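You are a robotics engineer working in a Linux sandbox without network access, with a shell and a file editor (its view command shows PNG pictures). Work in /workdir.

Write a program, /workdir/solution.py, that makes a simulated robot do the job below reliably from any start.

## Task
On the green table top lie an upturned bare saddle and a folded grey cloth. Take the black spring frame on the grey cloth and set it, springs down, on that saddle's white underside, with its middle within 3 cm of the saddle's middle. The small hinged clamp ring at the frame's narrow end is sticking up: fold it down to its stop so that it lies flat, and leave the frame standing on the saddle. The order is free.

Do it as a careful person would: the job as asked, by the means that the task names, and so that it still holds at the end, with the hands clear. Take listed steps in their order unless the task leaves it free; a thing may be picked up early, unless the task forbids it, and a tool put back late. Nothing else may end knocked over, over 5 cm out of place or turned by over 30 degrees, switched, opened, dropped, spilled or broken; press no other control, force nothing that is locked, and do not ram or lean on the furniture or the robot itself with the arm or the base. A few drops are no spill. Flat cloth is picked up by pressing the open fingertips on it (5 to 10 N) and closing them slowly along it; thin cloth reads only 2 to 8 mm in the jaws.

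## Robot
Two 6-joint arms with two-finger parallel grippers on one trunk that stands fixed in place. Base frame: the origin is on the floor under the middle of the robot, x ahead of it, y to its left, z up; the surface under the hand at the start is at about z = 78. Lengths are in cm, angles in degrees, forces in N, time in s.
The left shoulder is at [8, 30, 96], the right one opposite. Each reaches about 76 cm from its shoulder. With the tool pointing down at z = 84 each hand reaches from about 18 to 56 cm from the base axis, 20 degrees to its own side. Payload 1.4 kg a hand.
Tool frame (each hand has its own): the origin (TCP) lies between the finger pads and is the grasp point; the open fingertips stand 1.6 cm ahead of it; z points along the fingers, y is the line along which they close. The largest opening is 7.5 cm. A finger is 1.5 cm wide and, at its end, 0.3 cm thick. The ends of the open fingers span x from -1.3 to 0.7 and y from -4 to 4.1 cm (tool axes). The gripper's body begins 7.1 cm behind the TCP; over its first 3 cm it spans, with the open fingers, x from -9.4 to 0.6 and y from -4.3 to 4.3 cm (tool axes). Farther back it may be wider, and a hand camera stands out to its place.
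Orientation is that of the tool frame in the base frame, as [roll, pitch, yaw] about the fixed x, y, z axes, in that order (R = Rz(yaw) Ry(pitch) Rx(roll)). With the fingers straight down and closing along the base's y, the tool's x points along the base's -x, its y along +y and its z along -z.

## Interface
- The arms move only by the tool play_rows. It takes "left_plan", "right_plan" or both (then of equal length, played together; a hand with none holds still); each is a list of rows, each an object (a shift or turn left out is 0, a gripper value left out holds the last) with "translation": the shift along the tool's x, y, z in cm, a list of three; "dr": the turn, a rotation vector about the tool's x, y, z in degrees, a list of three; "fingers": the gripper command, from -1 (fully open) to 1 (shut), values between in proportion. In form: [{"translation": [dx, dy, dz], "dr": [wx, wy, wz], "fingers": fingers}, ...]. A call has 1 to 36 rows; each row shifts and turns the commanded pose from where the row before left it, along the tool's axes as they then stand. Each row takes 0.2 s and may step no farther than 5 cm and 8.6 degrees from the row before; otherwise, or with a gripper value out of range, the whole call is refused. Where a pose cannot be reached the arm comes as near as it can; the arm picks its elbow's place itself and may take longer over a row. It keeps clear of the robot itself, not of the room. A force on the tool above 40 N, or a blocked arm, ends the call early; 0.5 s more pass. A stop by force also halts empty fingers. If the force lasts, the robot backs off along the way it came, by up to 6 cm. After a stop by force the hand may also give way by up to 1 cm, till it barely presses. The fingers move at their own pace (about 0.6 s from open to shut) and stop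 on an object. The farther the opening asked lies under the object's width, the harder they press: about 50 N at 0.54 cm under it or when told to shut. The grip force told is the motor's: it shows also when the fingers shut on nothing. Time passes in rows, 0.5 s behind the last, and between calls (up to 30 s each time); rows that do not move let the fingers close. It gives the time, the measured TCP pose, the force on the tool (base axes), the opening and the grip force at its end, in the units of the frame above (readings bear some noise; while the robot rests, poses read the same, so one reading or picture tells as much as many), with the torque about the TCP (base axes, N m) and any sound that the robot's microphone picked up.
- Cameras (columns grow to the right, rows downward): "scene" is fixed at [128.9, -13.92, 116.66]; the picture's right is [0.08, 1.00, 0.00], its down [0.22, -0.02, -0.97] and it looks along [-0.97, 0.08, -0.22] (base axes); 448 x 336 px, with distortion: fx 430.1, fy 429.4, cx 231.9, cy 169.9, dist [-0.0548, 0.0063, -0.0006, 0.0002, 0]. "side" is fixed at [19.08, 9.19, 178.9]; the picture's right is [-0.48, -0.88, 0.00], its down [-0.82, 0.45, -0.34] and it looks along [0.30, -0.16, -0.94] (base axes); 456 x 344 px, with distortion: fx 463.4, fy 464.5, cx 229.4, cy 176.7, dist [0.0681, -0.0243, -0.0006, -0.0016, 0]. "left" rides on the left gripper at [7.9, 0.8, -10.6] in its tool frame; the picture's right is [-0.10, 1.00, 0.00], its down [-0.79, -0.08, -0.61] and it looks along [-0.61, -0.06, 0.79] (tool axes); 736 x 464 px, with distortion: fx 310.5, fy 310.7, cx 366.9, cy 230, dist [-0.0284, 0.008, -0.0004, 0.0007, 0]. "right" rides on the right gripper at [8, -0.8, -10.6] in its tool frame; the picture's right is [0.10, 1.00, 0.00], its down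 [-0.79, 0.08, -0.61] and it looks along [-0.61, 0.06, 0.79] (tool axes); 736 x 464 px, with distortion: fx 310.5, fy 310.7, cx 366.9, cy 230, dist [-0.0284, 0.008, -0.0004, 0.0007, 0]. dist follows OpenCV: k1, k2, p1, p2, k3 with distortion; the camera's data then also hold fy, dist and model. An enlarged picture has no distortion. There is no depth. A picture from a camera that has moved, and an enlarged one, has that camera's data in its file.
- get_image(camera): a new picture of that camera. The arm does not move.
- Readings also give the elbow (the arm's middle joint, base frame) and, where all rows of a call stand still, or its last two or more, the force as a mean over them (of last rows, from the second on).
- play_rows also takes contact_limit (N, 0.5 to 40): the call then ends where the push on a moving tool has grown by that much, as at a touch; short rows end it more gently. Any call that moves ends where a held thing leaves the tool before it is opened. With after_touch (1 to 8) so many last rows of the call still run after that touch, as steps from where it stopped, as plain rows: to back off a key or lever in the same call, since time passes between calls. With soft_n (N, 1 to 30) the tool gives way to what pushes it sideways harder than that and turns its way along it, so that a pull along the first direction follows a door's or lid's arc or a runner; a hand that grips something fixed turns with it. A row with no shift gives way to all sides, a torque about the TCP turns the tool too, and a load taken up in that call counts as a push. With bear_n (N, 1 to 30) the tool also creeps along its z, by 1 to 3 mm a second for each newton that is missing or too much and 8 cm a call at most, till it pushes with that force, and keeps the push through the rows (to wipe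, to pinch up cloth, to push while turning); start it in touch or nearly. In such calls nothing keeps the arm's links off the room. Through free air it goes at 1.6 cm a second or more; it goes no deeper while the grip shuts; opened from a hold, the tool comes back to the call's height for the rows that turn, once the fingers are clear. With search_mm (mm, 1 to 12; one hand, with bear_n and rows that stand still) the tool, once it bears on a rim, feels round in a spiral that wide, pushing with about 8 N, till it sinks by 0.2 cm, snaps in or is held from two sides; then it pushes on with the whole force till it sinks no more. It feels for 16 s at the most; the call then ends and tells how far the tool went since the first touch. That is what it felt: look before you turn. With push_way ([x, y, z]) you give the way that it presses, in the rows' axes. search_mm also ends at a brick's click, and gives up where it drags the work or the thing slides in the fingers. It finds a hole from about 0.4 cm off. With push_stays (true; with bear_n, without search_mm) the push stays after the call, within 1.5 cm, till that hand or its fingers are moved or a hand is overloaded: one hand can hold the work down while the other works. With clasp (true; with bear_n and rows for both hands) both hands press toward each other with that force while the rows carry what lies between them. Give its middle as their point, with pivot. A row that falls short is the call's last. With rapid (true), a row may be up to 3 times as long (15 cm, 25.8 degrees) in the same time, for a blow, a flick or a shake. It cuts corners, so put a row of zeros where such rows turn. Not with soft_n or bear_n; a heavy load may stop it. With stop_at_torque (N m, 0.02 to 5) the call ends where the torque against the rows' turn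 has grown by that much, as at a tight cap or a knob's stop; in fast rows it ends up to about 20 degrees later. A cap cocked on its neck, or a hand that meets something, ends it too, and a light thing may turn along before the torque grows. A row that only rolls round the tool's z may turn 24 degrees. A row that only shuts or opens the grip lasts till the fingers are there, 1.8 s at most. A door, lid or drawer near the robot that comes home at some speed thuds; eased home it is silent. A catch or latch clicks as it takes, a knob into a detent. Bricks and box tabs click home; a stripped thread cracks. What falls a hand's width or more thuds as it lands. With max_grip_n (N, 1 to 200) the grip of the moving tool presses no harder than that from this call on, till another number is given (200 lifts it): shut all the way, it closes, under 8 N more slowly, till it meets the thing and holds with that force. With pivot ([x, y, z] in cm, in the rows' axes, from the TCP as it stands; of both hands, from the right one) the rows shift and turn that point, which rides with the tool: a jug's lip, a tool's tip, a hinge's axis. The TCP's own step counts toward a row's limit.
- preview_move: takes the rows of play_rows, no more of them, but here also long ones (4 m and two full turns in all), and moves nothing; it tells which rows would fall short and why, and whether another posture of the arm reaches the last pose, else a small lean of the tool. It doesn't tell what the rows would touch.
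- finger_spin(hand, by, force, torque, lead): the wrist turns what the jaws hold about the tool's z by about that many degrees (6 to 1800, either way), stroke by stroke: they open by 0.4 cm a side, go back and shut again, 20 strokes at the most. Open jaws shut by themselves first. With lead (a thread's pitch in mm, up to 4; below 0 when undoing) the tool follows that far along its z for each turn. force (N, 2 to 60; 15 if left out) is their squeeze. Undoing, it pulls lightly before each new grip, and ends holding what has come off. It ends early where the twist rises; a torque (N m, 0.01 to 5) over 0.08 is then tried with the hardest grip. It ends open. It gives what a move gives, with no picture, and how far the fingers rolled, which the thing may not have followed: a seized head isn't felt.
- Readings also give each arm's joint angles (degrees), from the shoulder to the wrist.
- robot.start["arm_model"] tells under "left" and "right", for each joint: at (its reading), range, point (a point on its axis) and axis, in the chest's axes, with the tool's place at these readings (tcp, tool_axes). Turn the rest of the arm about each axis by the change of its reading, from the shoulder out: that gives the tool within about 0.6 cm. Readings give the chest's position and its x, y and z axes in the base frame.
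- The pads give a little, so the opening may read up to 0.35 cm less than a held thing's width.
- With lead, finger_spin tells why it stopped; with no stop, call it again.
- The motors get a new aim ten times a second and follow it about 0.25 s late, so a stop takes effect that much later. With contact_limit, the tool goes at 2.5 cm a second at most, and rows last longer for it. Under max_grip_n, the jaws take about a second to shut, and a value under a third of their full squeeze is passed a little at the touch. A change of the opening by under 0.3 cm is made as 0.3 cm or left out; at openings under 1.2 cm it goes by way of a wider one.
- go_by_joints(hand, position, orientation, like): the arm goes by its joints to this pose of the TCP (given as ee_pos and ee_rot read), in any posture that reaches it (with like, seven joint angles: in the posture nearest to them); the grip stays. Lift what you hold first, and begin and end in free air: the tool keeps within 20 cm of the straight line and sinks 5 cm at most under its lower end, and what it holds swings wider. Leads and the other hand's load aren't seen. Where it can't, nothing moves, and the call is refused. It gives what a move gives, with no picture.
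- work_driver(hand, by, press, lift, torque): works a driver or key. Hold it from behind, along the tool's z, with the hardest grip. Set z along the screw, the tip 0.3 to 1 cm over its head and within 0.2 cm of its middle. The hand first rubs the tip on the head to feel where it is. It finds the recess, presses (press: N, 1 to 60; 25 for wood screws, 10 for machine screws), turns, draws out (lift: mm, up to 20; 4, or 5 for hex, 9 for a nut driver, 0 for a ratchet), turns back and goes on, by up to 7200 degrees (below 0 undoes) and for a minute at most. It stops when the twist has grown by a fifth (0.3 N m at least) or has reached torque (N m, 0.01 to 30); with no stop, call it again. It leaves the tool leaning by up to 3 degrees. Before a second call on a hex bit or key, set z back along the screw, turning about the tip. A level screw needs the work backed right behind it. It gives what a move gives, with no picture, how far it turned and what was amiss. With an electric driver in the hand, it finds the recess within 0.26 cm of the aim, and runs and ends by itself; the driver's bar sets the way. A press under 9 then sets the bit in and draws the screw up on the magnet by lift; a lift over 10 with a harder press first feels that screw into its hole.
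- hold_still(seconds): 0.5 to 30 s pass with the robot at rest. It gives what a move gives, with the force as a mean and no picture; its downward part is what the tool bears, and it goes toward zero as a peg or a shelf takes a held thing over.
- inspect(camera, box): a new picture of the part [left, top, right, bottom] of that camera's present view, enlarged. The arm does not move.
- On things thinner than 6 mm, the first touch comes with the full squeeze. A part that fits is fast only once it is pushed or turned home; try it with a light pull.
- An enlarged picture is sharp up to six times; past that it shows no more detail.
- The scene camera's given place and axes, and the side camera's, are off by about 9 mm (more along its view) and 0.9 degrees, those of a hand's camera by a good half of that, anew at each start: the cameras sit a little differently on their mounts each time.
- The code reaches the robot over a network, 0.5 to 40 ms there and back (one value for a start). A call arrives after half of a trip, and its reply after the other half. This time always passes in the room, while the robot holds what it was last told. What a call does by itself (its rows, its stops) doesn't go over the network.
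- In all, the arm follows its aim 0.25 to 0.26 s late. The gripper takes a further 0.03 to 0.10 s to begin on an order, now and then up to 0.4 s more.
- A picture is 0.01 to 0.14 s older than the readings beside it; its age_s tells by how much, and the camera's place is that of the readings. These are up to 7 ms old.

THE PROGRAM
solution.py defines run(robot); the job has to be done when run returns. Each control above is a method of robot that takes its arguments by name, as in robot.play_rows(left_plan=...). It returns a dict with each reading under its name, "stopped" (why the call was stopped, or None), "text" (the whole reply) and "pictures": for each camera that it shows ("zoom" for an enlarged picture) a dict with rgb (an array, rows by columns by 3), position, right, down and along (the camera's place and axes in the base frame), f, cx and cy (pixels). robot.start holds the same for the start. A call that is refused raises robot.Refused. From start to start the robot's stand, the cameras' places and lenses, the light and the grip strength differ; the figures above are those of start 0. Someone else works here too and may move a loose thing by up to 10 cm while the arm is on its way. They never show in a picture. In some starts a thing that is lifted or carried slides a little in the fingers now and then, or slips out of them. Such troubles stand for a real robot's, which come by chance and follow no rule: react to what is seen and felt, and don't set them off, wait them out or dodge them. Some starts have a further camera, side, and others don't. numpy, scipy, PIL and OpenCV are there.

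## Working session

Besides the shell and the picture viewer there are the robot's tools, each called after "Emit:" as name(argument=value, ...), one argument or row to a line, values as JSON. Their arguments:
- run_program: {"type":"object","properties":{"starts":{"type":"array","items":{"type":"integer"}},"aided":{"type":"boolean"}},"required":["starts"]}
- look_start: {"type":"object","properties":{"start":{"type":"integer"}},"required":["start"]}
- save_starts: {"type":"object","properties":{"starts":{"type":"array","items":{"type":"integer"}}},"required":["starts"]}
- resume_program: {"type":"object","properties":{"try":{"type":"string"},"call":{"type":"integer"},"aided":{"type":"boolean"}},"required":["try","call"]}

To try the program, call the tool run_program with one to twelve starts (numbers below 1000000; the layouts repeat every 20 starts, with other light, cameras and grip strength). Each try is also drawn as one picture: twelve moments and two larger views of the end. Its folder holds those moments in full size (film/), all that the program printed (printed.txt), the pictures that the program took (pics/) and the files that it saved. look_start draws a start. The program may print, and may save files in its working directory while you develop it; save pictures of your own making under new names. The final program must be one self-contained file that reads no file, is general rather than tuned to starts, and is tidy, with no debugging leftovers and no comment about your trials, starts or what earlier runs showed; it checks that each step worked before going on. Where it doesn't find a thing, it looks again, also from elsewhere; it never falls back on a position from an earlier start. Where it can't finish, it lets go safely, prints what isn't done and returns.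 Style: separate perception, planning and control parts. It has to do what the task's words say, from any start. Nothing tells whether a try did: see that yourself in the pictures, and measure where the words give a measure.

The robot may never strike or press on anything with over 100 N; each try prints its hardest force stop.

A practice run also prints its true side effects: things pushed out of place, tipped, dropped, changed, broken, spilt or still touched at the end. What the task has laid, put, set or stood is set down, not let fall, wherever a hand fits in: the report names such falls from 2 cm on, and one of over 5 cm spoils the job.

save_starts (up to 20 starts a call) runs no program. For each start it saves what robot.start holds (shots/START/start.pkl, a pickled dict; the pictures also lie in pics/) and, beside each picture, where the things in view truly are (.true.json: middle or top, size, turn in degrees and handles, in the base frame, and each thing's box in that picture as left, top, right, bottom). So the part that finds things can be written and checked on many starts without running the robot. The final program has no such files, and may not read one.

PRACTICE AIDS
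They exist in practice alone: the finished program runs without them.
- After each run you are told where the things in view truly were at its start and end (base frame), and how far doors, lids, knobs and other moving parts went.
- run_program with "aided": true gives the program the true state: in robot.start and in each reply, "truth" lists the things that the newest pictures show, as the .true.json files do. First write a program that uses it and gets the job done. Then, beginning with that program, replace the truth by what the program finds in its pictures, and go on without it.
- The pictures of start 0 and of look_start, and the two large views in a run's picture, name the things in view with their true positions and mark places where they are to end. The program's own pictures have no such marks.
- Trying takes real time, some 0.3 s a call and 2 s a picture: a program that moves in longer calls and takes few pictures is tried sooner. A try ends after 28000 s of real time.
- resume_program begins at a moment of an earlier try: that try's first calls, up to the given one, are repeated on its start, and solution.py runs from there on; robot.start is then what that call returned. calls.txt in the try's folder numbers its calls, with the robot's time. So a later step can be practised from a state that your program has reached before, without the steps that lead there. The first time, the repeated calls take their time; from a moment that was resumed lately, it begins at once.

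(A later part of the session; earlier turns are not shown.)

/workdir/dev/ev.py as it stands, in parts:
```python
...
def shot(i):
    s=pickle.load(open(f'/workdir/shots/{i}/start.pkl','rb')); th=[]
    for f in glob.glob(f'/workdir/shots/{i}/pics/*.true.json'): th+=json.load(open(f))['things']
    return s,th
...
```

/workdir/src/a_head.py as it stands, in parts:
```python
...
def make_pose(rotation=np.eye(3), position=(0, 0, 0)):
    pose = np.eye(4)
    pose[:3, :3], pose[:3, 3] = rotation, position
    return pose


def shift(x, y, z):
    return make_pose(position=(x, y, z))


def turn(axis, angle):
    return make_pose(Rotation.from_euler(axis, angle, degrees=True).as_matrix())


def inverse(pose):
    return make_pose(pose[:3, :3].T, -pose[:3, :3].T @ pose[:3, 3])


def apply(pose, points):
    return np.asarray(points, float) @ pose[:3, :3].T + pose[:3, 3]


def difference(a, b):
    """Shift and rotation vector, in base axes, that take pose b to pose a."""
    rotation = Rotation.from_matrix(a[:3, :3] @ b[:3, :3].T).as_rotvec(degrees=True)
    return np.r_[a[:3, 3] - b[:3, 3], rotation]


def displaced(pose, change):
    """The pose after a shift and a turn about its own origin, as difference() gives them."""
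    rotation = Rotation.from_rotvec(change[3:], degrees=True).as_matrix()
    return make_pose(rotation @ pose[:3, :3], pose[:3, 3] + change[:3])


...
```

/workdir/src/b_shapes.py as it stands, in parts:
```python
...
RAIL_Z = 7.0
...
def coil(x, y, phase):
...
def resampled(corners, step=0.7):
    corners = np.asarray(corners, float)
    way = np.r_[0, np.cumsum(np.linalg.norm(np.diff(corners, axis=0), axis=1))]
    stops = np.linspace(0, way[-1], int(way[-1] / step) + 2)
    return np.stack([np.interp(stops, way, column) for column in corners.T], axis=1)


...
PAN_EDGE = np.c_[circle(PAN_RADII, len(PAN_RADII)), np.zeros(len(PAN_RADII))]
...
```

View /workdir/v.png

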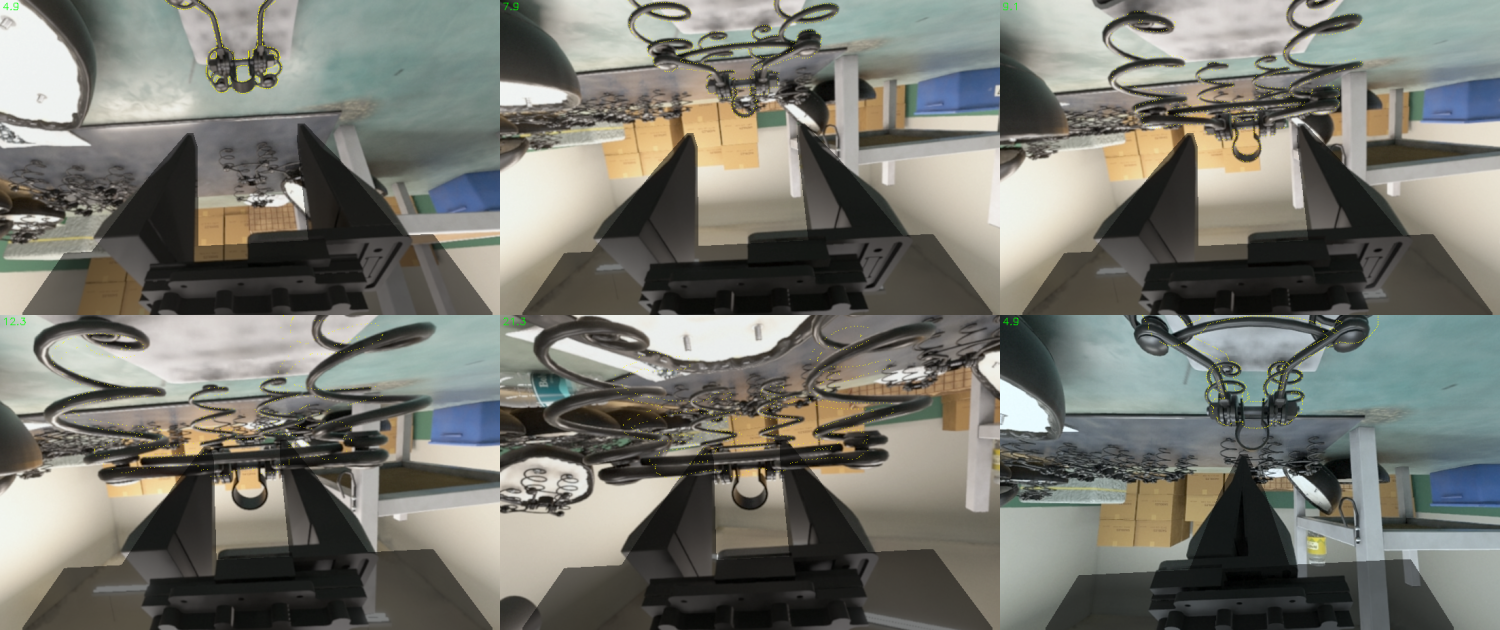

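```bash
cd /workdir; cat > src/e_plan.py <<'E'
# ----------------------------------------------------------------------------------------------
# Planning
# ----------------------------------------------------------------------------------------------

TOOL_DOWN = make_pose(np.diag([-1.0, 1.0, -1.0]))


def tool_axes(yaw, tilt):
    """The tool pointing down, then tilted forward, then turned about the vertical."""
    return turn("z", yaw) @ turn("y", -tilt) @ TOOL_DOWN


class Kinematics:
    """One arm's joints, to tell beforehand which poses it reaches."""

    def __init__(self, start, hand):
        model = start["arm_model"][hand]
        chest = make_pose(np.array(start["chest axes"], float).T, start["chest position"])
        axes = np.array(model["axis"], float) @ chest[:3, :3].T
        real = np.linalg.norm(axes, axis=1) > 0.5
        self.axes = axes[real] / np.linalg.norm(axes[real], axis=1, keepdims=True)
        self.points = apply(chest, model["point"])[real]
        self.rest = np.array(model["at"], float)[real]
        self.limits = np.array(model["range"], float)[real]
        self.tool = chest @ make_pose(Rotation.from_matrix(np.array(model["tool_axes"]).T).as_matrix(), model["tcp"])

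    def bearing(self, point):
        """Direction from the shoulder to a point, seen from above."""
        x, y = (np.asarray(point) - self.points[0])[:2]
        return np.degrees(np.arctan2(y, x))

    def forward(self, angles):
        """The tool's pose, and each joint's point and axis."""
        chain, points, axes = np.eye(4), [], []
        for point, axis, angle in zip(self.points, self.axes, np.radians(angles - self.rest)):
            points.append(apply(chain, point))
            axes.append(chain[:3, :3] @ axis)
            rotation = cv2.Rodrigues(axis * angle)[0]
            chain = chain @ make_pose(rotation, point - rotation @ point)
        return chain @ self.tool, np.array(points), np.array(axes)

    def margin(self, pose):
        """Degrees left to the nearest joint limit at a pose; negative if the arm can't get there."""
        angles, lever = self.rest.copy(), 15.0
        for _ in range(40):
            tool, points, axes = self.forward(angles)
            error = np.r_[pose[:3, 3] - tool[:3, 3], lever * cv2.Rodrigues(pose[:3, :3] @ tool[:3, :3].T)[0].ravel()]
            if np.linalg.norm(error) < 0.05:
                return float(np.min([angles - self.limits[:, 0], self.limits[:, 1] - angles]))
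            slopes = np.vstack([np.cross(axes, tool[:3, 3] - points).T, lever * axes.T])
            step = np.linalg.solve(slopes.T @ slopes + 0.5 * np.eye(6), slopes.T @ error)
            angles = np.clip(angles + np.degrees(step * min(1, 0.4 / np.abs(step).max())), *self.limits.T)
        return -float(np.linalg.norm(error))


def steps_between(start, end, step, angle):
    """Evenly spaced poses after start, up to end."""
    change = difference(end, start)
    count = int(np.ceil(max(1, np.linalg.norm(change[:3]) / step, np.linalg.norm(change[3:]) / angle)))
    return [displaced(start, change * (i + 1) / count) for i in range(count)]


E
cat > dev/exp1.py <<'E'
def pose_of(rd,h): return make_pose(Rotation.from_euler('xyz',rd[h+'_ee_rot'],degrees=True).as_matrix(),rd[h+'_ee_pos'])
class H:
    def __init__(s,robot,h): s.r=robot;s.h=h;s.last=robot.start;s.aim=s.pose
    @property
    def pose(s): return pose_of(s.last,s.h)
    def go(s,T,step=3.5,ang=7,fingers=None,**kw):
        goal=displaced(s.aim,difference(T,s.pose)); rows=[]; prev=s.aim
        for p in steps_between(s.aim,goal,step,ang):
            d=inverse(prev)@p; prev=p
            rows.append(dict(translation=d[:3,3].tolist(),dr=Rotation.from_matrix(d[:3,:3]).as_rotvec(degrees=True).tolist(),**({} if fingers is None else {'fingers':fingers})))
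        s.last=s.r.play_rows(**{s.h+'_plan':rows},**kw); s.aim=goal
        if s.last['stopped']: print('STOP',s.last['stopped']); s.aim=s.pose
        extra=[k for k in s.last if not k.startswith(('left_','right_','chest','left joints','right joints')) and k not in ('t','stopped','text','pictures','truth')]
        if extra: print('EXTRA',{k:s.last[k] for k in extra})
    def grip(s,f,**kw): s.last=s.r.play_rows(**{s.h+'_plan':[{'fingers':f}]},**kw)
def run(robot):
    L=H(robot,'left'); R=H(robot,'right'); st={}
    def look(tag,cam='side'):
        if cam not in robot.start['pictures']: cam='scene'
        r=robot.get_image(camera=cam); th=r['truth']['things'] if isinstance(r['truth'],dict) else r['truth']; out=''
        for n in ('spring frame','bicycle saddle','folded cleaning cloth'):
            c=[t for t in th if t['name']==n and t['centre'][0]<78 and abs(t['centre'][1])<45]
            if c:
                v=(c[0]['centre'],c[0]['yaw'],c[0]['tilt'])
                if st.get(n)!=v: out+=f' {n[:6]} {v}'
                st[n]=v
        if out: log.append(f"{tag} t={L.last['t']} {L.pose[:3,3].round(1)} sag={difference(L.pose,L.aim)[2]:.1f} w={L.last['left_width']}{out}")
        c,y,_=st['spring frame']; F=shift(c[0],c[1],c[2]-4.25)@turn('z',y+90)
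        c,y,_=st['bicycle saddle']; return F,shift(c[0],c[1],85.8)@turn('z',y+90)
    log=[]
    try:
        F,S=look('start')
        R.go(shift(36,-40,98)@tool_axes(30,10))
        L.go(shift(42,28,100)@tool_axes(0,20)); F,S=look('up')
        L.go(F@shift(-6,0,19)@tool_axes(0,28)); F,S=look('view')
        G=shift(-2.2,0,RAIL_Z)@tool_axes(0,64)
        L.go(F@shift(-6,0,6)@G); F,S=look('pre')
        L.go(F@shift(-3,0,2)@G); F,S=look('pre2')
        L.go(F@G,step=1); F,S=look('at');L.go(F@G,step=1)
        L.grip(1); look('grip')
        L.go(F@shift(0,0,5)@G,step=2); look('lift')
        L.go(F@shift(0,0,10)@G,step=2); look('lift2')
        for T in steps_between(F@shift(0,0,10)@G,S@shift(0,0,4)@G,11,20):
            L.go(T,step=2.5); F,S=look('carry')
        L.go(S@shift(0,0,2)@G,step=1); look('hover')
        L.go(S@shift(0,0,0)@G,step=1); look('down')
        L.go(displaced(L.pose,np.r_[0,0,-2,0,0,0]),step=1); look('unload')
        L.grip(-1); look('open')
        L.go(S@shift(-5,0,5)@G,step=1.5); look('clear')
    finally:
        open('log.txt','w').write('\n'.join(log))
E
cat src/a_head.py src/b_shapes.py src/c_vision.py src/e_plan.py dev/exp1.py > solution.py
```

```text
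(no output)
```

Emit:
run_program(
  starts=[1,2,3,5,6,7,8,9],
  aided=true,
)

```text
start 1: the program ran to its end; ended at 24 s after 35 calls; force stops 0; side effects: none; picture: runs/006_start1/film.png
truly, at the start (base frame, cm): spring frame middle [56.9, 18.0, 84.3], turned -90.0 degrees; bicycle saddle middle [55.9, -12.6, 82.4], turned -111.0 degrees; seat post clamp middle [58.6, 18.0, 89.3], turned to 80.0 degrees (shut 0.0, open 100.0); flange nut middle [51.0, -26.6, 78.3], turned -50.0 degrees; flange nut middle [55.1, -31.6, 78.3], turned -21.0 degrees; flange nut middle [57.0, -28.7, 78.3], turned -67.0 degrees; flange nut middle [57.2, -30.0, 78.3], turned -44.0 degrees; flange nut middle [58.9, -27.0, 78.3], turned -90.0 degrees; folded cleaning cloth middle [57.0, 18.0, 79.0], turned -90.0 degrees; torn bag of nuts middle [72.2, -33.7, 79.4]; water bottle middle [67.9, -60.0, 81.0], turned -53.0 degrees
truly, at the end (base frame, cm): spring frame middle [56.6, -12.7, 90.8], turned -111.0 degrees; bicycle saddle middle [55.9, -12.6, 82.4], turned -111.0 degrees; seat post clamp middle [57.9, -13.7, 95.8], turned to 79.9 degrees (shut 0.0, open 100.0); flange nut middle [51.0, -26.6, 78.3], turned -50.0 degrees; flange nut middle [58.9, -27.0, 78.3], turned -90.0 degrees; flange nut middle [57.0, -28.7, 78.3], turned -67.0 degrees; flange nut middle [57.2, -30.0, 78.3], turned -44.0 degrees; flange nut middle [55.1, -31.6, 78.3], turned -21.0 degrees; folded cleaning cloth middle [57.0, 18.0, 79.0], turned -90.0 degrees; torn bag of nuts middle [72.2, -33.7, 79.4]; bottle cap middle [59.3, -66.6, 81.0], turned -53.0 degrees; water bottle middle [67.9, -60.0, 81.0], turned -53.0 degrees
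truly, parts that move: seat post clamp turns from 0 (shut) to 100 (open) degrees: 80 at the start, 79.9 to 80 on the way, 79.9 at the end

start 2: the program ran to its end; ended at 25 s after 35 calls; force stops 0; side effects: saddle frame was dropped, not set down; spring frame was let fall 7 cm into its place; picture: runs/006_start2/film.png
truly, at the start (base frame, cm): spring frame middle [56.9, 13.0, 84.3], turned -90.0 degrees; bicycle saddle middle [55.9, -17.6, 82.4], turned -111.0 degrees; seat post clamp middle [58.6, 13.0, 89.3], turned to 80.0 degrees (shut 0.0, open 100.0); flange nut middle [51.0, -31.6, 78.3], turned -50.0 degrees; flange nut middle [55.1, -36.6, 78.3], turned -21.0 degrees; flange nut middle [57.0, -33.7, 78.3], turned -67.0 degrees; flange nut middle [57.2, -35.0, 78.3], turned -44.0 degrees; flange nut middle [58.9, -32.0, 78.3], turned -90.0 degrees; folded cleaning cloth middle [57.0, 13.0, 79.0], turned -90.0 degrees; torn bag of nuts middle [72.2, -38.7, 79.4]
truly, at the end (base frame, cm): spring frame middle [51.4, 11.1, 83.4], turned -90.0 degrees; bicycle saddle middle [55.9, -17.6, 82.4], turned -111.0 degrees; seat post clamp middle [52.3, 11.1, 88.5], turned to 78.9 degrees (shut 0.0, open 100.0); flange nut middle [51.0, -31.6, 78.3], turned -50.0 degrees; flange nut middle [58.9, -32.0, 78.3], turned -90.0 degrees; flange nut middle [57.0, -33.7, 78.3], turned -67.0 degrees; flange nut middle [55.1, -36.6, 78.3], turned -21.0 degrees; flange nut middle [57.2, -35.0, 78.3], turned -44.0 degrees; folded cleaning cloth middle [57.1, 13.0, 79.0], turned -91.0 degrees; torn bag of nuts middle [72.2, -38.7, 79.4]; water bottle middle [67.9, -65.0, 81.0], turned -53.0 degrees
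truly, parts that move: seat post clamp turns from 0 (shut) to 100 (open) degrees: 80 at the start, 78.9 to 80 on the way, 78.9 at the end
STOP stopped in row 5 (left hand): the held thing left the tool; the commanded pose is now the measured one
EXTRA {'stopped in row 5 (left hand)': 'the held thing left the tool; the commanded pose is now the measured one'}

start 3: the program ran to its end; ended at 24 s after 35 calls; force stops 0; side effects: none; picture: runs/006_start3/film.png
truly, at the start (base frame, cm): spring frame middle [51.9, 13.0, 84.3], turned -90.0 degrees; bicycle saddle middle [50.9, -17.6, 82.4], turned -111.0 degrees; seat post clamp middle [53.6, 13.0, 89.3], turned to 80.0 degrees (shut 0.0, open 100.0); flange nut middle [46.0, -31.6, 78.3], turned -50.0 degrees; flange nut middle [50.1, -36.6, 78.3], turned -21.0 degrees; flange nut middle [52.0, -33.7, 78.3], turned -67.0 degrees; flange nut middle [52.2, -35.0, 78.3], turned -44.0 degrees; flange nut middle [53.9, -32.0, 78.3], turned -90.0 degrees; folded cleaning cloth middle [52.0, 13.0, 79.0], turned -90.0 degrees; torn bag of nuts middle [67.2, -38.7, 79.4]; water bottle middle [62.9, -65.0, 81.0], turned -53.0 degrees
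truly, at the end (base frame, cm): spring frame middle [51.3, -17.5, 90.6], turned -107.0 degrees; bicycle saddle middle [51.1, -17.9, 82.4], turned -113.0 degrees; seat post clamp middle [52.6, -17.9, 95.7], turned to 80.0 degrees (shut 0.0, open 100.0); flange nut middle [46.0, -31.6, 78.3], turned -50.0 degrees; flange nut middle [50.1, -36.6, 78.3], turned -21.0 degrees; flange nut middle [52.2, -35.0, 78.3], turned -44.0 degrees; flange nut middle [52.0, -33.7, 78.3], turned -67.0 degrees; flange nut middle [53.9, -32.0, 78.3], turned -90.0 degrees; folded cleaning cloth middle [52.0, 13.0, 79.0], turned -90.0 degrees; torn bag of nuts middle [67.2, -38.7, 79.4]; water bottle middle [62.9, -65.0, 81.0], turned -53.0 degrees
truly, parts that move: seat post clamp turns from 0 (shut) to 100 (open) degrees: 80 at the start, 80 to 80 on the way, 80 at the end

start 5: the program ran to its end; ended at 24 s after 35 calls; force stops 0; side effects: none; picture: runs/006_start5/film.png
truly, at the start (base frame, cm): spring frame middle [56.9, 13.0, 84.3], turned -90.0 degrees; bicycle saddle middle [55.9, -17.6, 82.4], turned -111.0 degrees; seat post clamp middle [58.6, 13.0, 89.3], turned to 80.0 degrees (shut 0.0, open 100.0); flange nut middle [51.0, -31.6, 78.3], turned -50.0 degrees; flange nut middle [55.1, -36.6, 78.3], turned -21.0 degrees; flange nut middle [57.0, -33.7, 78.3], turned -67.0 degrees; flange nut middle [57.2, -35.0, 78.3], turned -44.0 degrees; flange nut middle [58.9, -32.0, 78.3], turned -90.0 degrees; folded cleaning cloth middle [57.0, 13.0, 79.0], turned -90.0 degrees; torn bag of nuts middle [72.2, -38.7, 79.4]
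truly, at the end (base frame, cm): spring frame middle [57.5, 10.9, 84.3], turned -82.0 degrees; bicycle saddle middle [55.9, -17.6, 82.4], turned -111.0 degrees; seat post clamp middle [59.2, 11.1, 89.3], turned to 80.0 degrees (shut 0.0, open 100.0); flange nut middle [51.0, -31.6, 78.3], turned -50.0 degrees; flange nut middle [55.1, -36.6, 78.3], turned -21.0 degrees; flange nut middle [58.9, -32.0, 78.3], turned -90.0 degrees; flange nut middle [57.0, -33.7, 78.3], turned -67.0 degrees; flange nut middle [57.2, -35.0, 78.3], turned -44.0 degrees; folded cleaning cloth middle [57.0, 12.9, 79.0], turned -90.0 degrees; torn bag of nuts middle [72.2, -38.7, 79.4]; water bottle middle [67.9, -65.0, 81.0], turned -53.0 degrees
truly, parts that move: seat post clamp turns from 0 (shut) to 100 (open) degrees: 80 at the start, 80 to 80 on the way, 80 at the end

start 6: the program ran to its end; ended at 24 s after 35 calls; force stops 0; side effects: none; picture: runs/006_start6/film.png
truly, at the start (base frame, cm): spring frame middle [51.9, 13.0, 84.3], turned -90.0 degrees; bicycle saddle middle [50.9, -17.6, 82.4], turned -111.0 degrees; seat post clamp middle [53.6, 13.0, 89.3], turned to 80.0 degrees (shut 0.0, open 100.0); flange nut middle [46.0, -31.6, 78.3], turned -50.0 degrees; flange nut middle [50.1, -36.6, 78.3], turned -21.0 degrees; flange nut middle [52.0, -33.7, 78.3], turned -67.0 degrees; flange nut middle [52.2, -35.0, 78.3], turned -44.0 degrees; flange nut middle [53.9, -32.0, 78.3], turned -90.0 degrees; folded cleaning cloth middle [52.0, 13.0, 79.0], turned -90.0 degrees; torn bag of nuts middle [67.2, -38.7, 79.4]; water bottle middle [62.9, -65.0, 81.0], turned -53.0 degrees
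truly, at the end (base frame, cm): spring frame middle [51.4, -18.0, 91.3], turned -114.0 degrees; bicycle saddle middle [50.9, -17.6, 82.4], turned -111.0 degrees; seat post clamp middle [52.9, -18.6, 96.2], turned to 80.0 degrees (shut 0.0, open 100.0); flange nut middle [46.0, -31.6, 78.3], turned -50.0 degrees; flange nut middle [50.1, -36.6, 78.3], turned -21.0 degrees; flange nut middle [53.9, -32.0, 78.3], turned -90.0 degrees; flange nut middle [52.2, -35.0, 78.3], turned -44.0 degrees; flange nut middle [52.0, -33.7, 78.3], turned -67.0 degrees; folded cleaning cloth middle [52.0, 13.0, 79.0], turned -90.0 degrees; torn bag of nuts middle [67.2, -38.7, 79.4]; water bottle middle [62.9, -65.0, 81.0], turned -53.0 degrees
truly, parts that move: seat post clamp turns from 0 (shut) to 100 (open) degrees: 80 at the start, 80 to 80 on the way, 80 at the end

start 7: the program ran to its end; ended at 23 s after 35 calls; force stops 0; side effects: none; picture: runs/006_start7/film.png
truly, at the start (base frame, cm): spring frame middle [56.9, 18.0, 84.3], turned -90.0 degrees; bicycle saddle middle [55.9, -12.6, 82.4], turned -111.0 degrees; seat post clamp middle [58.6, 18.0, 89.3], turned to 80.0 degrees (shut 0.0, open 100.0); flange nut middle [51.0, -26.6, 78.3], turned -50.0 degrees; flange nut middle [55.1, -31.6, 78.3], turned -21.0 degrees; flange nut middle [57.0, -28.7, 78.3], turned -67.0 degrees; flange nut middle [57.2, -30.0, 78.3], turned -44.0 degrees; flange nut middle [58.9, -27.0, 78.3], turned -90.0 degrees; folded cleaning cloth middle [57.0, 18.0, 79.0], turned -90.0 degrees; torn bag of nuts middle [72.2, -33.7, 79.4]; water bottle middle [67.9, -60.0, 81.0], turned -53.0 degrees; bottle cap middle [59.3, -66.6, 81.0], turned -53.0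 degrees
truly, at the end (base frame, cm): spring frame middle [55.7, -12.6, 90.1], turned -111.0 degrees; bicycle saddle middle [55.8, -12.6, 82.4], turned -111.0 degrees; seat post clamp middle [57.3, -13.2, 95.0], turned to 80.0 degrees (shut 0.0, open 100.0); flange nut middle [51.0, -26.6, 78.3], turned -50.0 degrees; flange nut middle [58.9, -27.0, 78.3], turned -90.0 degrees; flange nut middle [57.0, -28.7, 78.3], turned -67.0 degrees; flange nut middle [55.1, -31.6, 78.3], turned -21.0 degrees; flange nut middle [57.2, -30.0, 78.3], turned -44.0 degrees; folded cleaning cloth middle [57.0, 18.0, 79.0], turned -90.0 degrees; torn bag of nuts middle [72.2, -33.7, 79.4]; bottle cap middle [59.3, -66.6, 81.0], turned -53.0 degrees; water bottle middle [67.9, -60.0, 81.0], turned -53.0 degrees
truly, parts that move: seat post clamp turns from 0 (shut) to 100 (open) degrees: 80 at the start, 80 to 80 on the way, 80 at the end

start 8: the program ran to its end; ended at 24 s after 35 calls; force stops 0; side effects: spring frame was let fall 3 cm into its place; picture: runs/006_start8/film.png
truly, at the start (base frame, cm): spring frame middle [56.9, 13.0, 84.3], turned -90.0 degrees; bicycle saddle middle [55.9, -17.6, 82.4], turned -111.0 degrees; seat post clamp middle [58.6, 13.0, 89.3], turned to 80.0 degrees (shut 0.0, open 100.0); flange nut middle [51.0, -31.6, 78.3], turned -50.0 degrees; flange nut middle [55.1, -36.6, 78.3], turned -21.0 degrees; flange nut middle [57.0, -33.7, 78.3], turned -67.0 degrees; flange nut middle [57.2, -35.0, 78.3], turned -44.0 degrees; flange nut middle [58.9, -32.0, 78.3], turned -90.0 degrees; folded cleaning cloth middle [57.0, 13.0, 79.0], turned -90.0 degrees; torn bag of nuts middle [72.2, -38.7, 79.4]
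truly, at the end (base frame, cm): spring frame middle [51.9, 14.7, 83.4], turned -90.0 degrees; bicycle saddle middle [55.9, -17.6, 82.4], turned -111.0 degrees; seat post clamp middle [52.7, 14.7, 88.5], turned to 79.9 degrees (shut 0.0, open 100.0); flange nut middle [51.0, -31.6, 78.3], turned -50.0 degrees; flange nut middle [58.9, -32.0, 78.3], turned -90.0 degrees; flange nut middle [57.0, -33.7, 78.3], turned -67.0 degrees; flange nut middle [55.1, -36.6, 78.3], turned -21.0 degrees; flange nut middle [57.2, -35.0, 78.3], turned -44.0 degrees; folded cleaning cloth middle [57.6, 12.8, 79.0], turned -92.0 degrees; torn bag of nuts middle [72.2, -38.7, 79.4]; water bottle middle [67.9, -65.0, 81.0], turned -53.0 degrees
truly, parts that move: seat post clamp turns from 0 (shut) to 100 (open) degrees: 80 at the start, 79.9 to 80 on the way, 79.9 at the end
STOP stopped in row 5 (left hand): the held thing left the tool; the commanded pose is now the measured one
EXTRA {'stopped in row 5 (left hand)': 'the held thing left the tool; the commanded pose is now the measured one'}

start 9: the program ran to its end; ended at 25 s after 35 calls; force stops 0; side effects: none; picture: runs/006_start9/film.png
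truly, at the start (base frame, cm): spring frame middle [51.9, 13.0, 84.3], turned -90.0 degrees; bicycle saddle middle [50.9, -17.6, 82.4], turned -111.0 degrees; seat post clamp middle [53.6, 13.0, 89.3], turned to 80.0 degrees (shut 0.0, open 100.0); flange nut middle [46.0, -31.6, 78.3], turned -50.0 degrees; flange nut middle [50.1, -36.6, 78.3], turned -21.0 degrees; flange nut middle [52.0, -33.7, 78.3], turned -67.0 degrees; flange nut middle [52.2, -35.0, 78.3], turned -44.0 degrees; flange nut middle [53.9, -32.0, 78.3], turned -90.0 degrees; folded cleaning cloth middle [52.0, 13.0, 79.0], turned -90.0 degrees; torn bag of nuts middle [67.2, -38.7, 79.4]; water bottle middle [62.9, -65.0, 81.0], turned -53.0 degrees
truly, at the end (base frame, cm): spring frame middle [50.8, -17.6, 90.1], turned -111.0 degrees; bicycle saddle middle [50.9, -17.7, 82.4], turned -111.0 degrees; seat post clamp middle [52.4, -18.3, 95.0], turned to 80.0 degrees (shut 0.0, open 100.0); flange nut middle [46.0, -31.6, 78.3], turned -50.0 degrees; flange nut middle [50.1, -36.6, 78.3], turned -21.0 degrees; flange nut middle [52.2, -35.0, 78.3], turned -44.0 degrees; flange nut middle [52.0, -33.7, 78.3], turned -67.0 degrees; flange nut middle [53.9, -32.0, 78.3], turned -90.0 degrees; folded cleaning cloth middle [52.0, 13.0, 79.0], turned -90.0 degrees; torn bag of nuts middle [67.2, -38.7, 79.4]; water bottle middle [62.9, -65.0, 81.0], turned -53.0 degrees
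truly, parts that move: seat post clamp turns from 0 (shut) to 100 (open) degrees: 80 at the start, 80 to 80 on the way, 80 at the end
```

```bash
cd /workdir; for i in 1 2 5 6 8 9; do echo "== $i"; tail -n +2 runs/006_start$i/log.txt | sed 's/spring/f/; s/bicycl/s/; s/folded/c/'; echo; done
```

```text
== 1
lift t=12.0 [53.3 18.5 88.5] sag=-3.1 w=5.07 f ([54.8, 18.8, 85.1], -90.0, 6)
lift2 t=13.6 [54.6 18.1 95.8] sag=-4.4 w=5.07 f ([56.2, 18.3, 92.3], -90.0, 4)
carry t=15.1 [54.5  8.2 97.9] sag=-3.4 w=5.07 f ([56.4, 8.4, 94.6], -97.0, 1)
carry t=16.7 [54.3 -1.7 96.8] sag=-3.6 w=5.07 f ([56.1, -1.7, 93.3], -104.0, 2)
carry t=18.2 [ 54.1 -11.6  96.8] sag=-3.6 w=5.07 f ([56.0, -11.8, 93.1], -110.0, 2)
hover t=19.2 [ 53.9 -11.8  95.2] sag=-3.2 w=5.07 f ([55.8, -11.9, 91.5], -111.0, 2)
down t=20.4 [ 54.3 -12.2  95. ] sag=-1.1 w=5.07 f ([56.2, -12.3, 91.4], -111.0, 1)
unload t=21.3 [ 54.6 -12.3  94.9] sag=0.8 w=5.07 f ([56.6, -12.6, 91.5], -110.0, 3)
open t=22.3 [ 54.8 -12.5  95.3] sag=1.2 w=7.49 f ([56.7, -12.8, 90.8], -111.0, 5)
clear t=23.8 [ 49.4 -10.3  96. ] sag=-0.5 w=7.49 f ([56.6, -12.7, 90.8], -111.0, 5)
== 2
grip t=11.1 [55.2 12.9 87.8] sag=1.2 w=5.06 f ([56.9, 13.3, 84.4], -88.0, 0)
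lift t=12.3 [53.5 13.4 88.6] sag=-2.3 w=5.04 f ([55.0, 14.0, 84.9], -88.0, 5)
lift2 t=14.6 [55.3 12.8 98.5] sag=0.0 w=0.0 f ([51.4, 11.1, 83.4], -90.0, 10) c ([57.1, 13.0, 79.0], -91.0, 0)
== 5
grip t=11.1 [55.2 13.  87.5] sag=0.4 w=0.0 f ([57.5, 10.9, 84.3], -82.0, 0) c ([57.0, 12.9, 79.0], -90.0, 0)
== 6
grip t=11.0 [49.9 12.9 87.2] sag=0.2 w=5.1 f ([51.9, 12.9, 84.3], -91.0, 0)
lift t=12.2 [48.1 13.7 88.5] sag=-3.4 w=5.1 f ([49.7, 13.9, 85.2], -92.0, 7)
lift2 t=14.0 [50.  12.5 96.4] sag=-4.1 w=5.1 f ([51.8, 12.6, 93.3], -92.0, 2)
carry t=15.3 [49.5  3.4 97.5] sag=-3.5 w=5.1 f ([51.5, 3.3, 94.4], -99.0, 1)
carry t=16.9 [49.4 -6.8 97. ] sag=-3.4 w=5.1 f ([51.4, -7.2, 93.7], -105.0, 1)
carry t=18.3 [ 49.1 -16.6  96.7] sag=-3.5 w=5.1 f ([51.1, -17.2, 93.2], -111.0, 1)
hover t=19.2 [ 49.  -16.8  95.3] sag=-3.0 w=5.1 f ([50.9, -17.3, 91.7], -112.0, 1)
down t=20.4 [ 49.2 -17.2  94.8] sag=-1.0 w=5.1 f ([51.3, -17.8, 91.3], -112.0, 0)
unload t=21.3 [ 49.5 -17.4  94.7] sag=0.9 w=5.08 f ([51.6, -18.1, 91.3], -112.0, 1)
open t=22.3 [ 49.6 -17.6  94.9] sag=1.1 w=7.48 f ([51.6, -18.2, 91.3], -112.0, 1)
clear t=23.9 [ 44.3 -15.4  96.4] sag=-0.4 w=7.48 f ([51.4, -18.0, 91.3], -114.0, 1)
== 8
grip t=11.1 [54.9 12.8 87.3] sag=0.2 w=5.08 f ([56.9, 13.1, 84.3], -90.0, 0)
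lift t=12.2 [53.4 13.5 88.4] sag=-3.4 w=5.08 f ([55.0, 13.9, 85.1], -90.0, 6)
lift2 t=14.1 [56.  12.5 98.8] sag=0.0 w=0.0 f ([51.9, 14.7, 83.4], -90.0, 10) c ([57.6, 12.8, 79.0], -92.0, 0)
== 9
grip t=10.9 [49.9 13.  87.1] sag=-0.0 w=5.12 f ([51.9, 12.8, 84.3], -90.0, 0)
lift t=12.1 [48.  13.8 88.4] sag=-3.7 w=5.12 f ([49.6, 13.9, 85.2], -90.0, 7)
lift2 t=13.6 [50.1 12.7 96.4] sag=-4.3 w=5.12 f ([52.0, 12.7, 93.4], -90.0, 1)
carry t=15.0 [49.6  3.2 98. ] sag=-3.3 w=5.12 f ([51.6, 2.9, 94.9], -97.0, 1)
carry t=16.5 [49.2 -6.6 96.8] sag=-3.4 w=5.12 f ([51.0, -7.0, 93.6], -104.0, 1)
carry t=18.1 [ 49.1 -16.7  96.6] sag=-3.5 w=5.12 f ([50.9, -17.3, 93.3], -110.0, 1)
hover t=19.0 [ 49.  -16.8  95.3] sag=-3.1 w=5.12 f ([50.8, -17.5, 91.9], -110.0, 0)
down t=20.4 [ 49.  -16.9  93.6] sag=-2.3 w=5.12 f ([50.8, -17.6, 90.2], -111.0, 0)
unload t=21.3 [ 49.4 -17.1  93.4] sag=-0.4 w=5.12 f ([51.1, -17.8, 90.2], -111.0, 1) s ([51.0, -17.7, 82.4], -111.0, 1)
open t=23.1 [ 49.4 -17.   93.4] sag=-0.4 w=7.49 f ([50.8, -17.6, 90.1], -111.0, 0) s ([50.9, -17.7, 82.4], -111.0, 0)
```

```bash
cd /workdir; ls runs/006_start2/film; python3 - <<'E'
import cv2,numpy as np,glob
ims=[]
for s in (2,8,5):
    fs=sorted(glob.glob(f'/workdir/runs/006_start{s}/film/*.png'))+sorted(glob.glob(f'/workdir/runs/006_start{s}/film/*.jpg'))
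    print(len(fs),cv2.imread(fs[0]).shape)
    ims.append(np.hstack([cv2.resize(cv2.imread(fs[i]),(400,300)) for i in (4,5,6,7)]))
cv2.imwrite('/workdir/v.png',(255*(np.vstack(ims)/255.)**.7).astype(np.uint8))
E
```

```text
00_0s.png
01_0s.png
02_6s.png
03_6s.png
04_12s.png
05_12s.png
06_18s.png
07_18s.png
08_23s.png
09_23s.png
10_25s.png
11_25s.png
12 (400, 640, 3)
12 (400, 640, 3)
12 (400, 640, 3)
```

View /workdir/v.png

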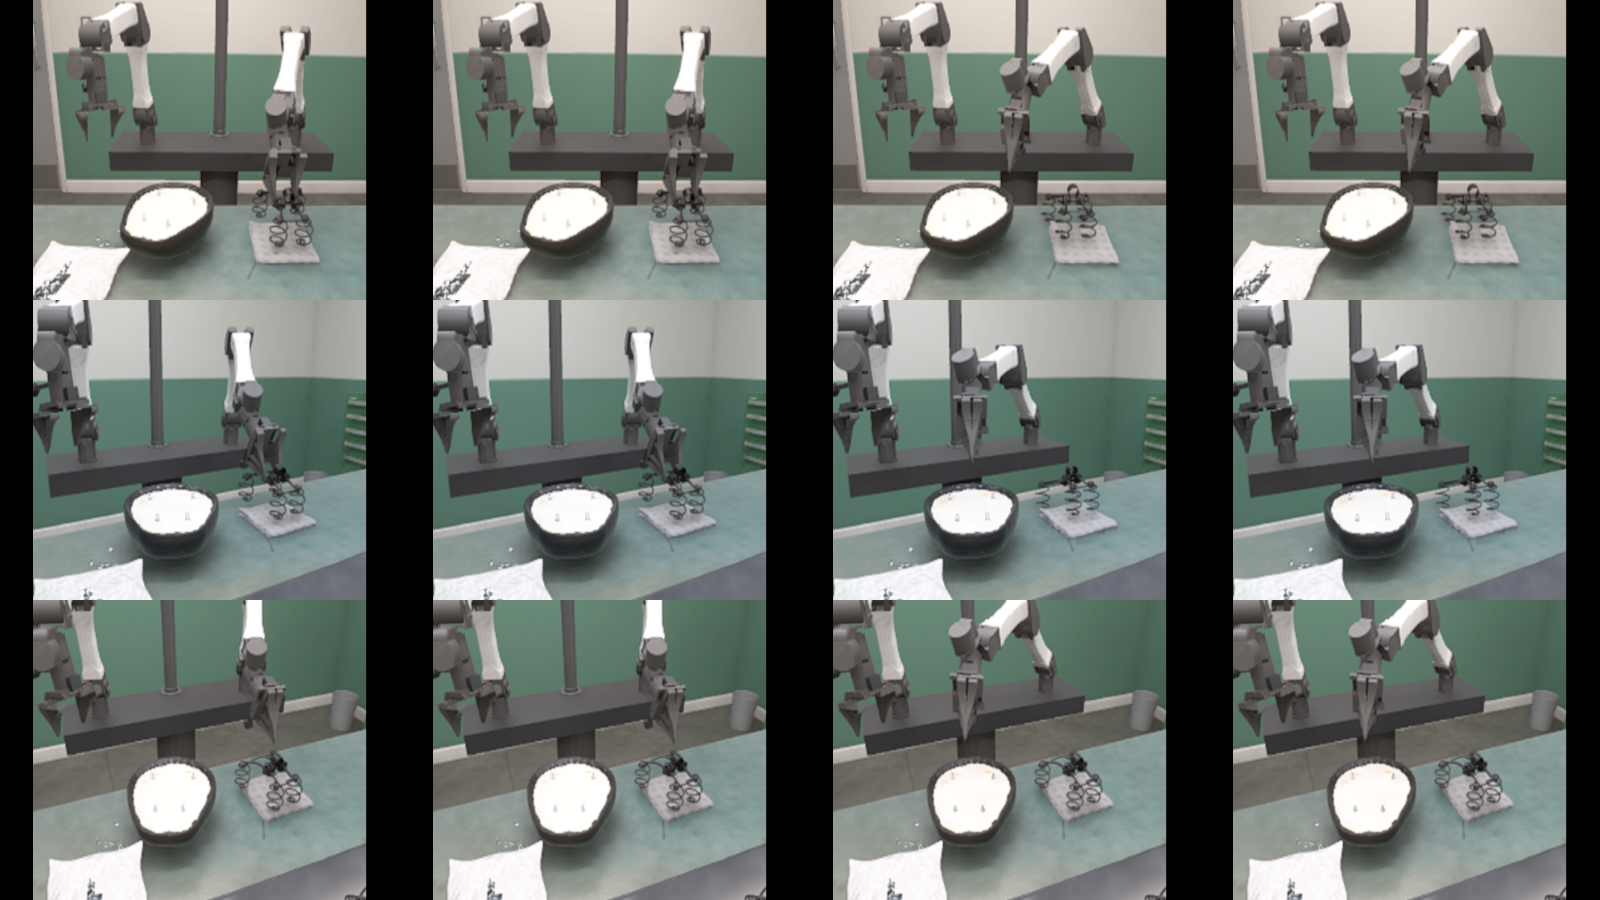

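```bash
cd /workdir; cat src/a_head.py src/b_shapes.py src/c_vision.py src/e_plan.py > dev/per.py; cat > dev/t4.py <<'E'
import sys; sys.path.insert(0,'/workdir/dev')
import per as P; from ev import *
np.set_printoptions(precision=2,suppress=True,linewidth=200)
W=np.vstack([P.resampled(P.coil(*s),.1) for s in P.SPRINGS]); W=W[W[:,2]<1.6]
studs=np.array([(x,y) for x,y,_ in P.SPRINGS]); edge=P.resampled(np.vstack([P.PAN_EDGE,P.PAN_EDGE[:1]]),.2)[:,:2]
from scipy.spatial import cKDTree
te=cKDTree(edge)
for yaw in range(-30,31,3):
    best=[]
    for dx in np.arange(-2.4,2.5,.1):
        for dy in np.arange(-2.4,2.5,.1):
            r=np.hypot(dx,dy)
            if r>2.4: continue
            Q=P.apply(P.shift(dx,dy,0)@P.turn('z',yaw),W)[:,:2]
            c=np.linalg.norm(Q[:,None]-studs,axis=2).min()-.52
            e=te.query(Q)[0].min()-.22
            best.append((min(c,e,(3-r)*.6),c,e,dx,dy))
    print(yaw,np.array(max(best)))
s,_=shot(0); K=P.Kinematics(s,'left')
log=pickle.load(open('/workdir/runs/004_start0/log.pkl','rb'))
for c,last,r in log:
    if c=='left': print(last['t'],last['left_joint angles'])
E
python3 dev/t4.py
```

```text
-30 [ 0.62  0.78  0.62 -1.1  -0.2 ]
-27 [ 0.68  0.68  0.69 -0.7  -0.2 ]
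-24 [ 0.67  0.67  0.68  0.3  -0.2 ]
-21 [ 0.53  0.54  0.53  0.4  -0.4 ]
-18 [ 0.27  0.27  0.52  0.4  -0.5 ]
-15 [0.09 0.09 0.12 2.   0.7 ]
-12 [ 0.09  0.09  0.31 -1.4   0.1 ]
-9 [ 0.15  0.15  0.23 -1.6   0.2 ]
-6 [ 0.17  0.17  0.23 -1.6   0.2 ]
-3 [ 0.09  0.09  0.31 -1.5   0.3 ]
0 [0.06 0.06 1.   0.   0.  ]
3 [ 0.05  0.05  0.77  2.3  -0.6 ]
6 [ 0.17  0.17  0.49  2.3  -0.6 ]
9 [ 0.25  0.25  0.34  2.3  -0.1 ]
12 [ 0.13  0.13  0.19  2.3  -0.1 ]
15 [ 0.04  0.1   0.04  2.3  -0.1 ]
18 [ 0.14  0.14  0.37 -1.    0.8 ]
21 [ 0.14  0.14  0.17 -0.1   0.3 ]
24 [ 0.19  0.31  0.19 -0.4   0.5 ]
27 [ 0.13  0.25  0.13 -0.9   0.6 ]
30 [ 0.1   0.23  0.1  -1.4   0.7 ]
4.9 [23.9, 29.2, 0.0, 57.9, 68.8, 100.1, 21.5]
6.1 [24.2, 24.5, 0.0, 82.2, 46.5, 101.6, 21.8]
7.9 [36.4, -2.2, 0.0, 136.2, -10.7, 121.9, 18.8]
9.1 [32.3, 10.4, 0.0, 136.1, -24.8, 118.3, 16.2]
10.7 [28.7, 20.6, 0.0, 128.2, -27.8, 115.0, 14.6]
12.3 [28.5, 20.7, 0.0, 128.0, -27.8, 114.6, 14.3]
15.7 [28.5, 11.1, 0.0, 120.5, -4.0, 114.3, 14.4]
21.3 [53.4, 46.1, 0.0, 59.5, 15.7, 119.4, 14.2]
23.6 [53.4, 47.6, 0.0, 63.6, 13.8, 119.1, 14.3]
24.7 [53.4, 47.6, 0.0, 63.6, 12.0, 119.1, 14.2]
26.2 [55.4, 36.6, 0.0, 73.5, 11.4, 120.2, 17.6]
```

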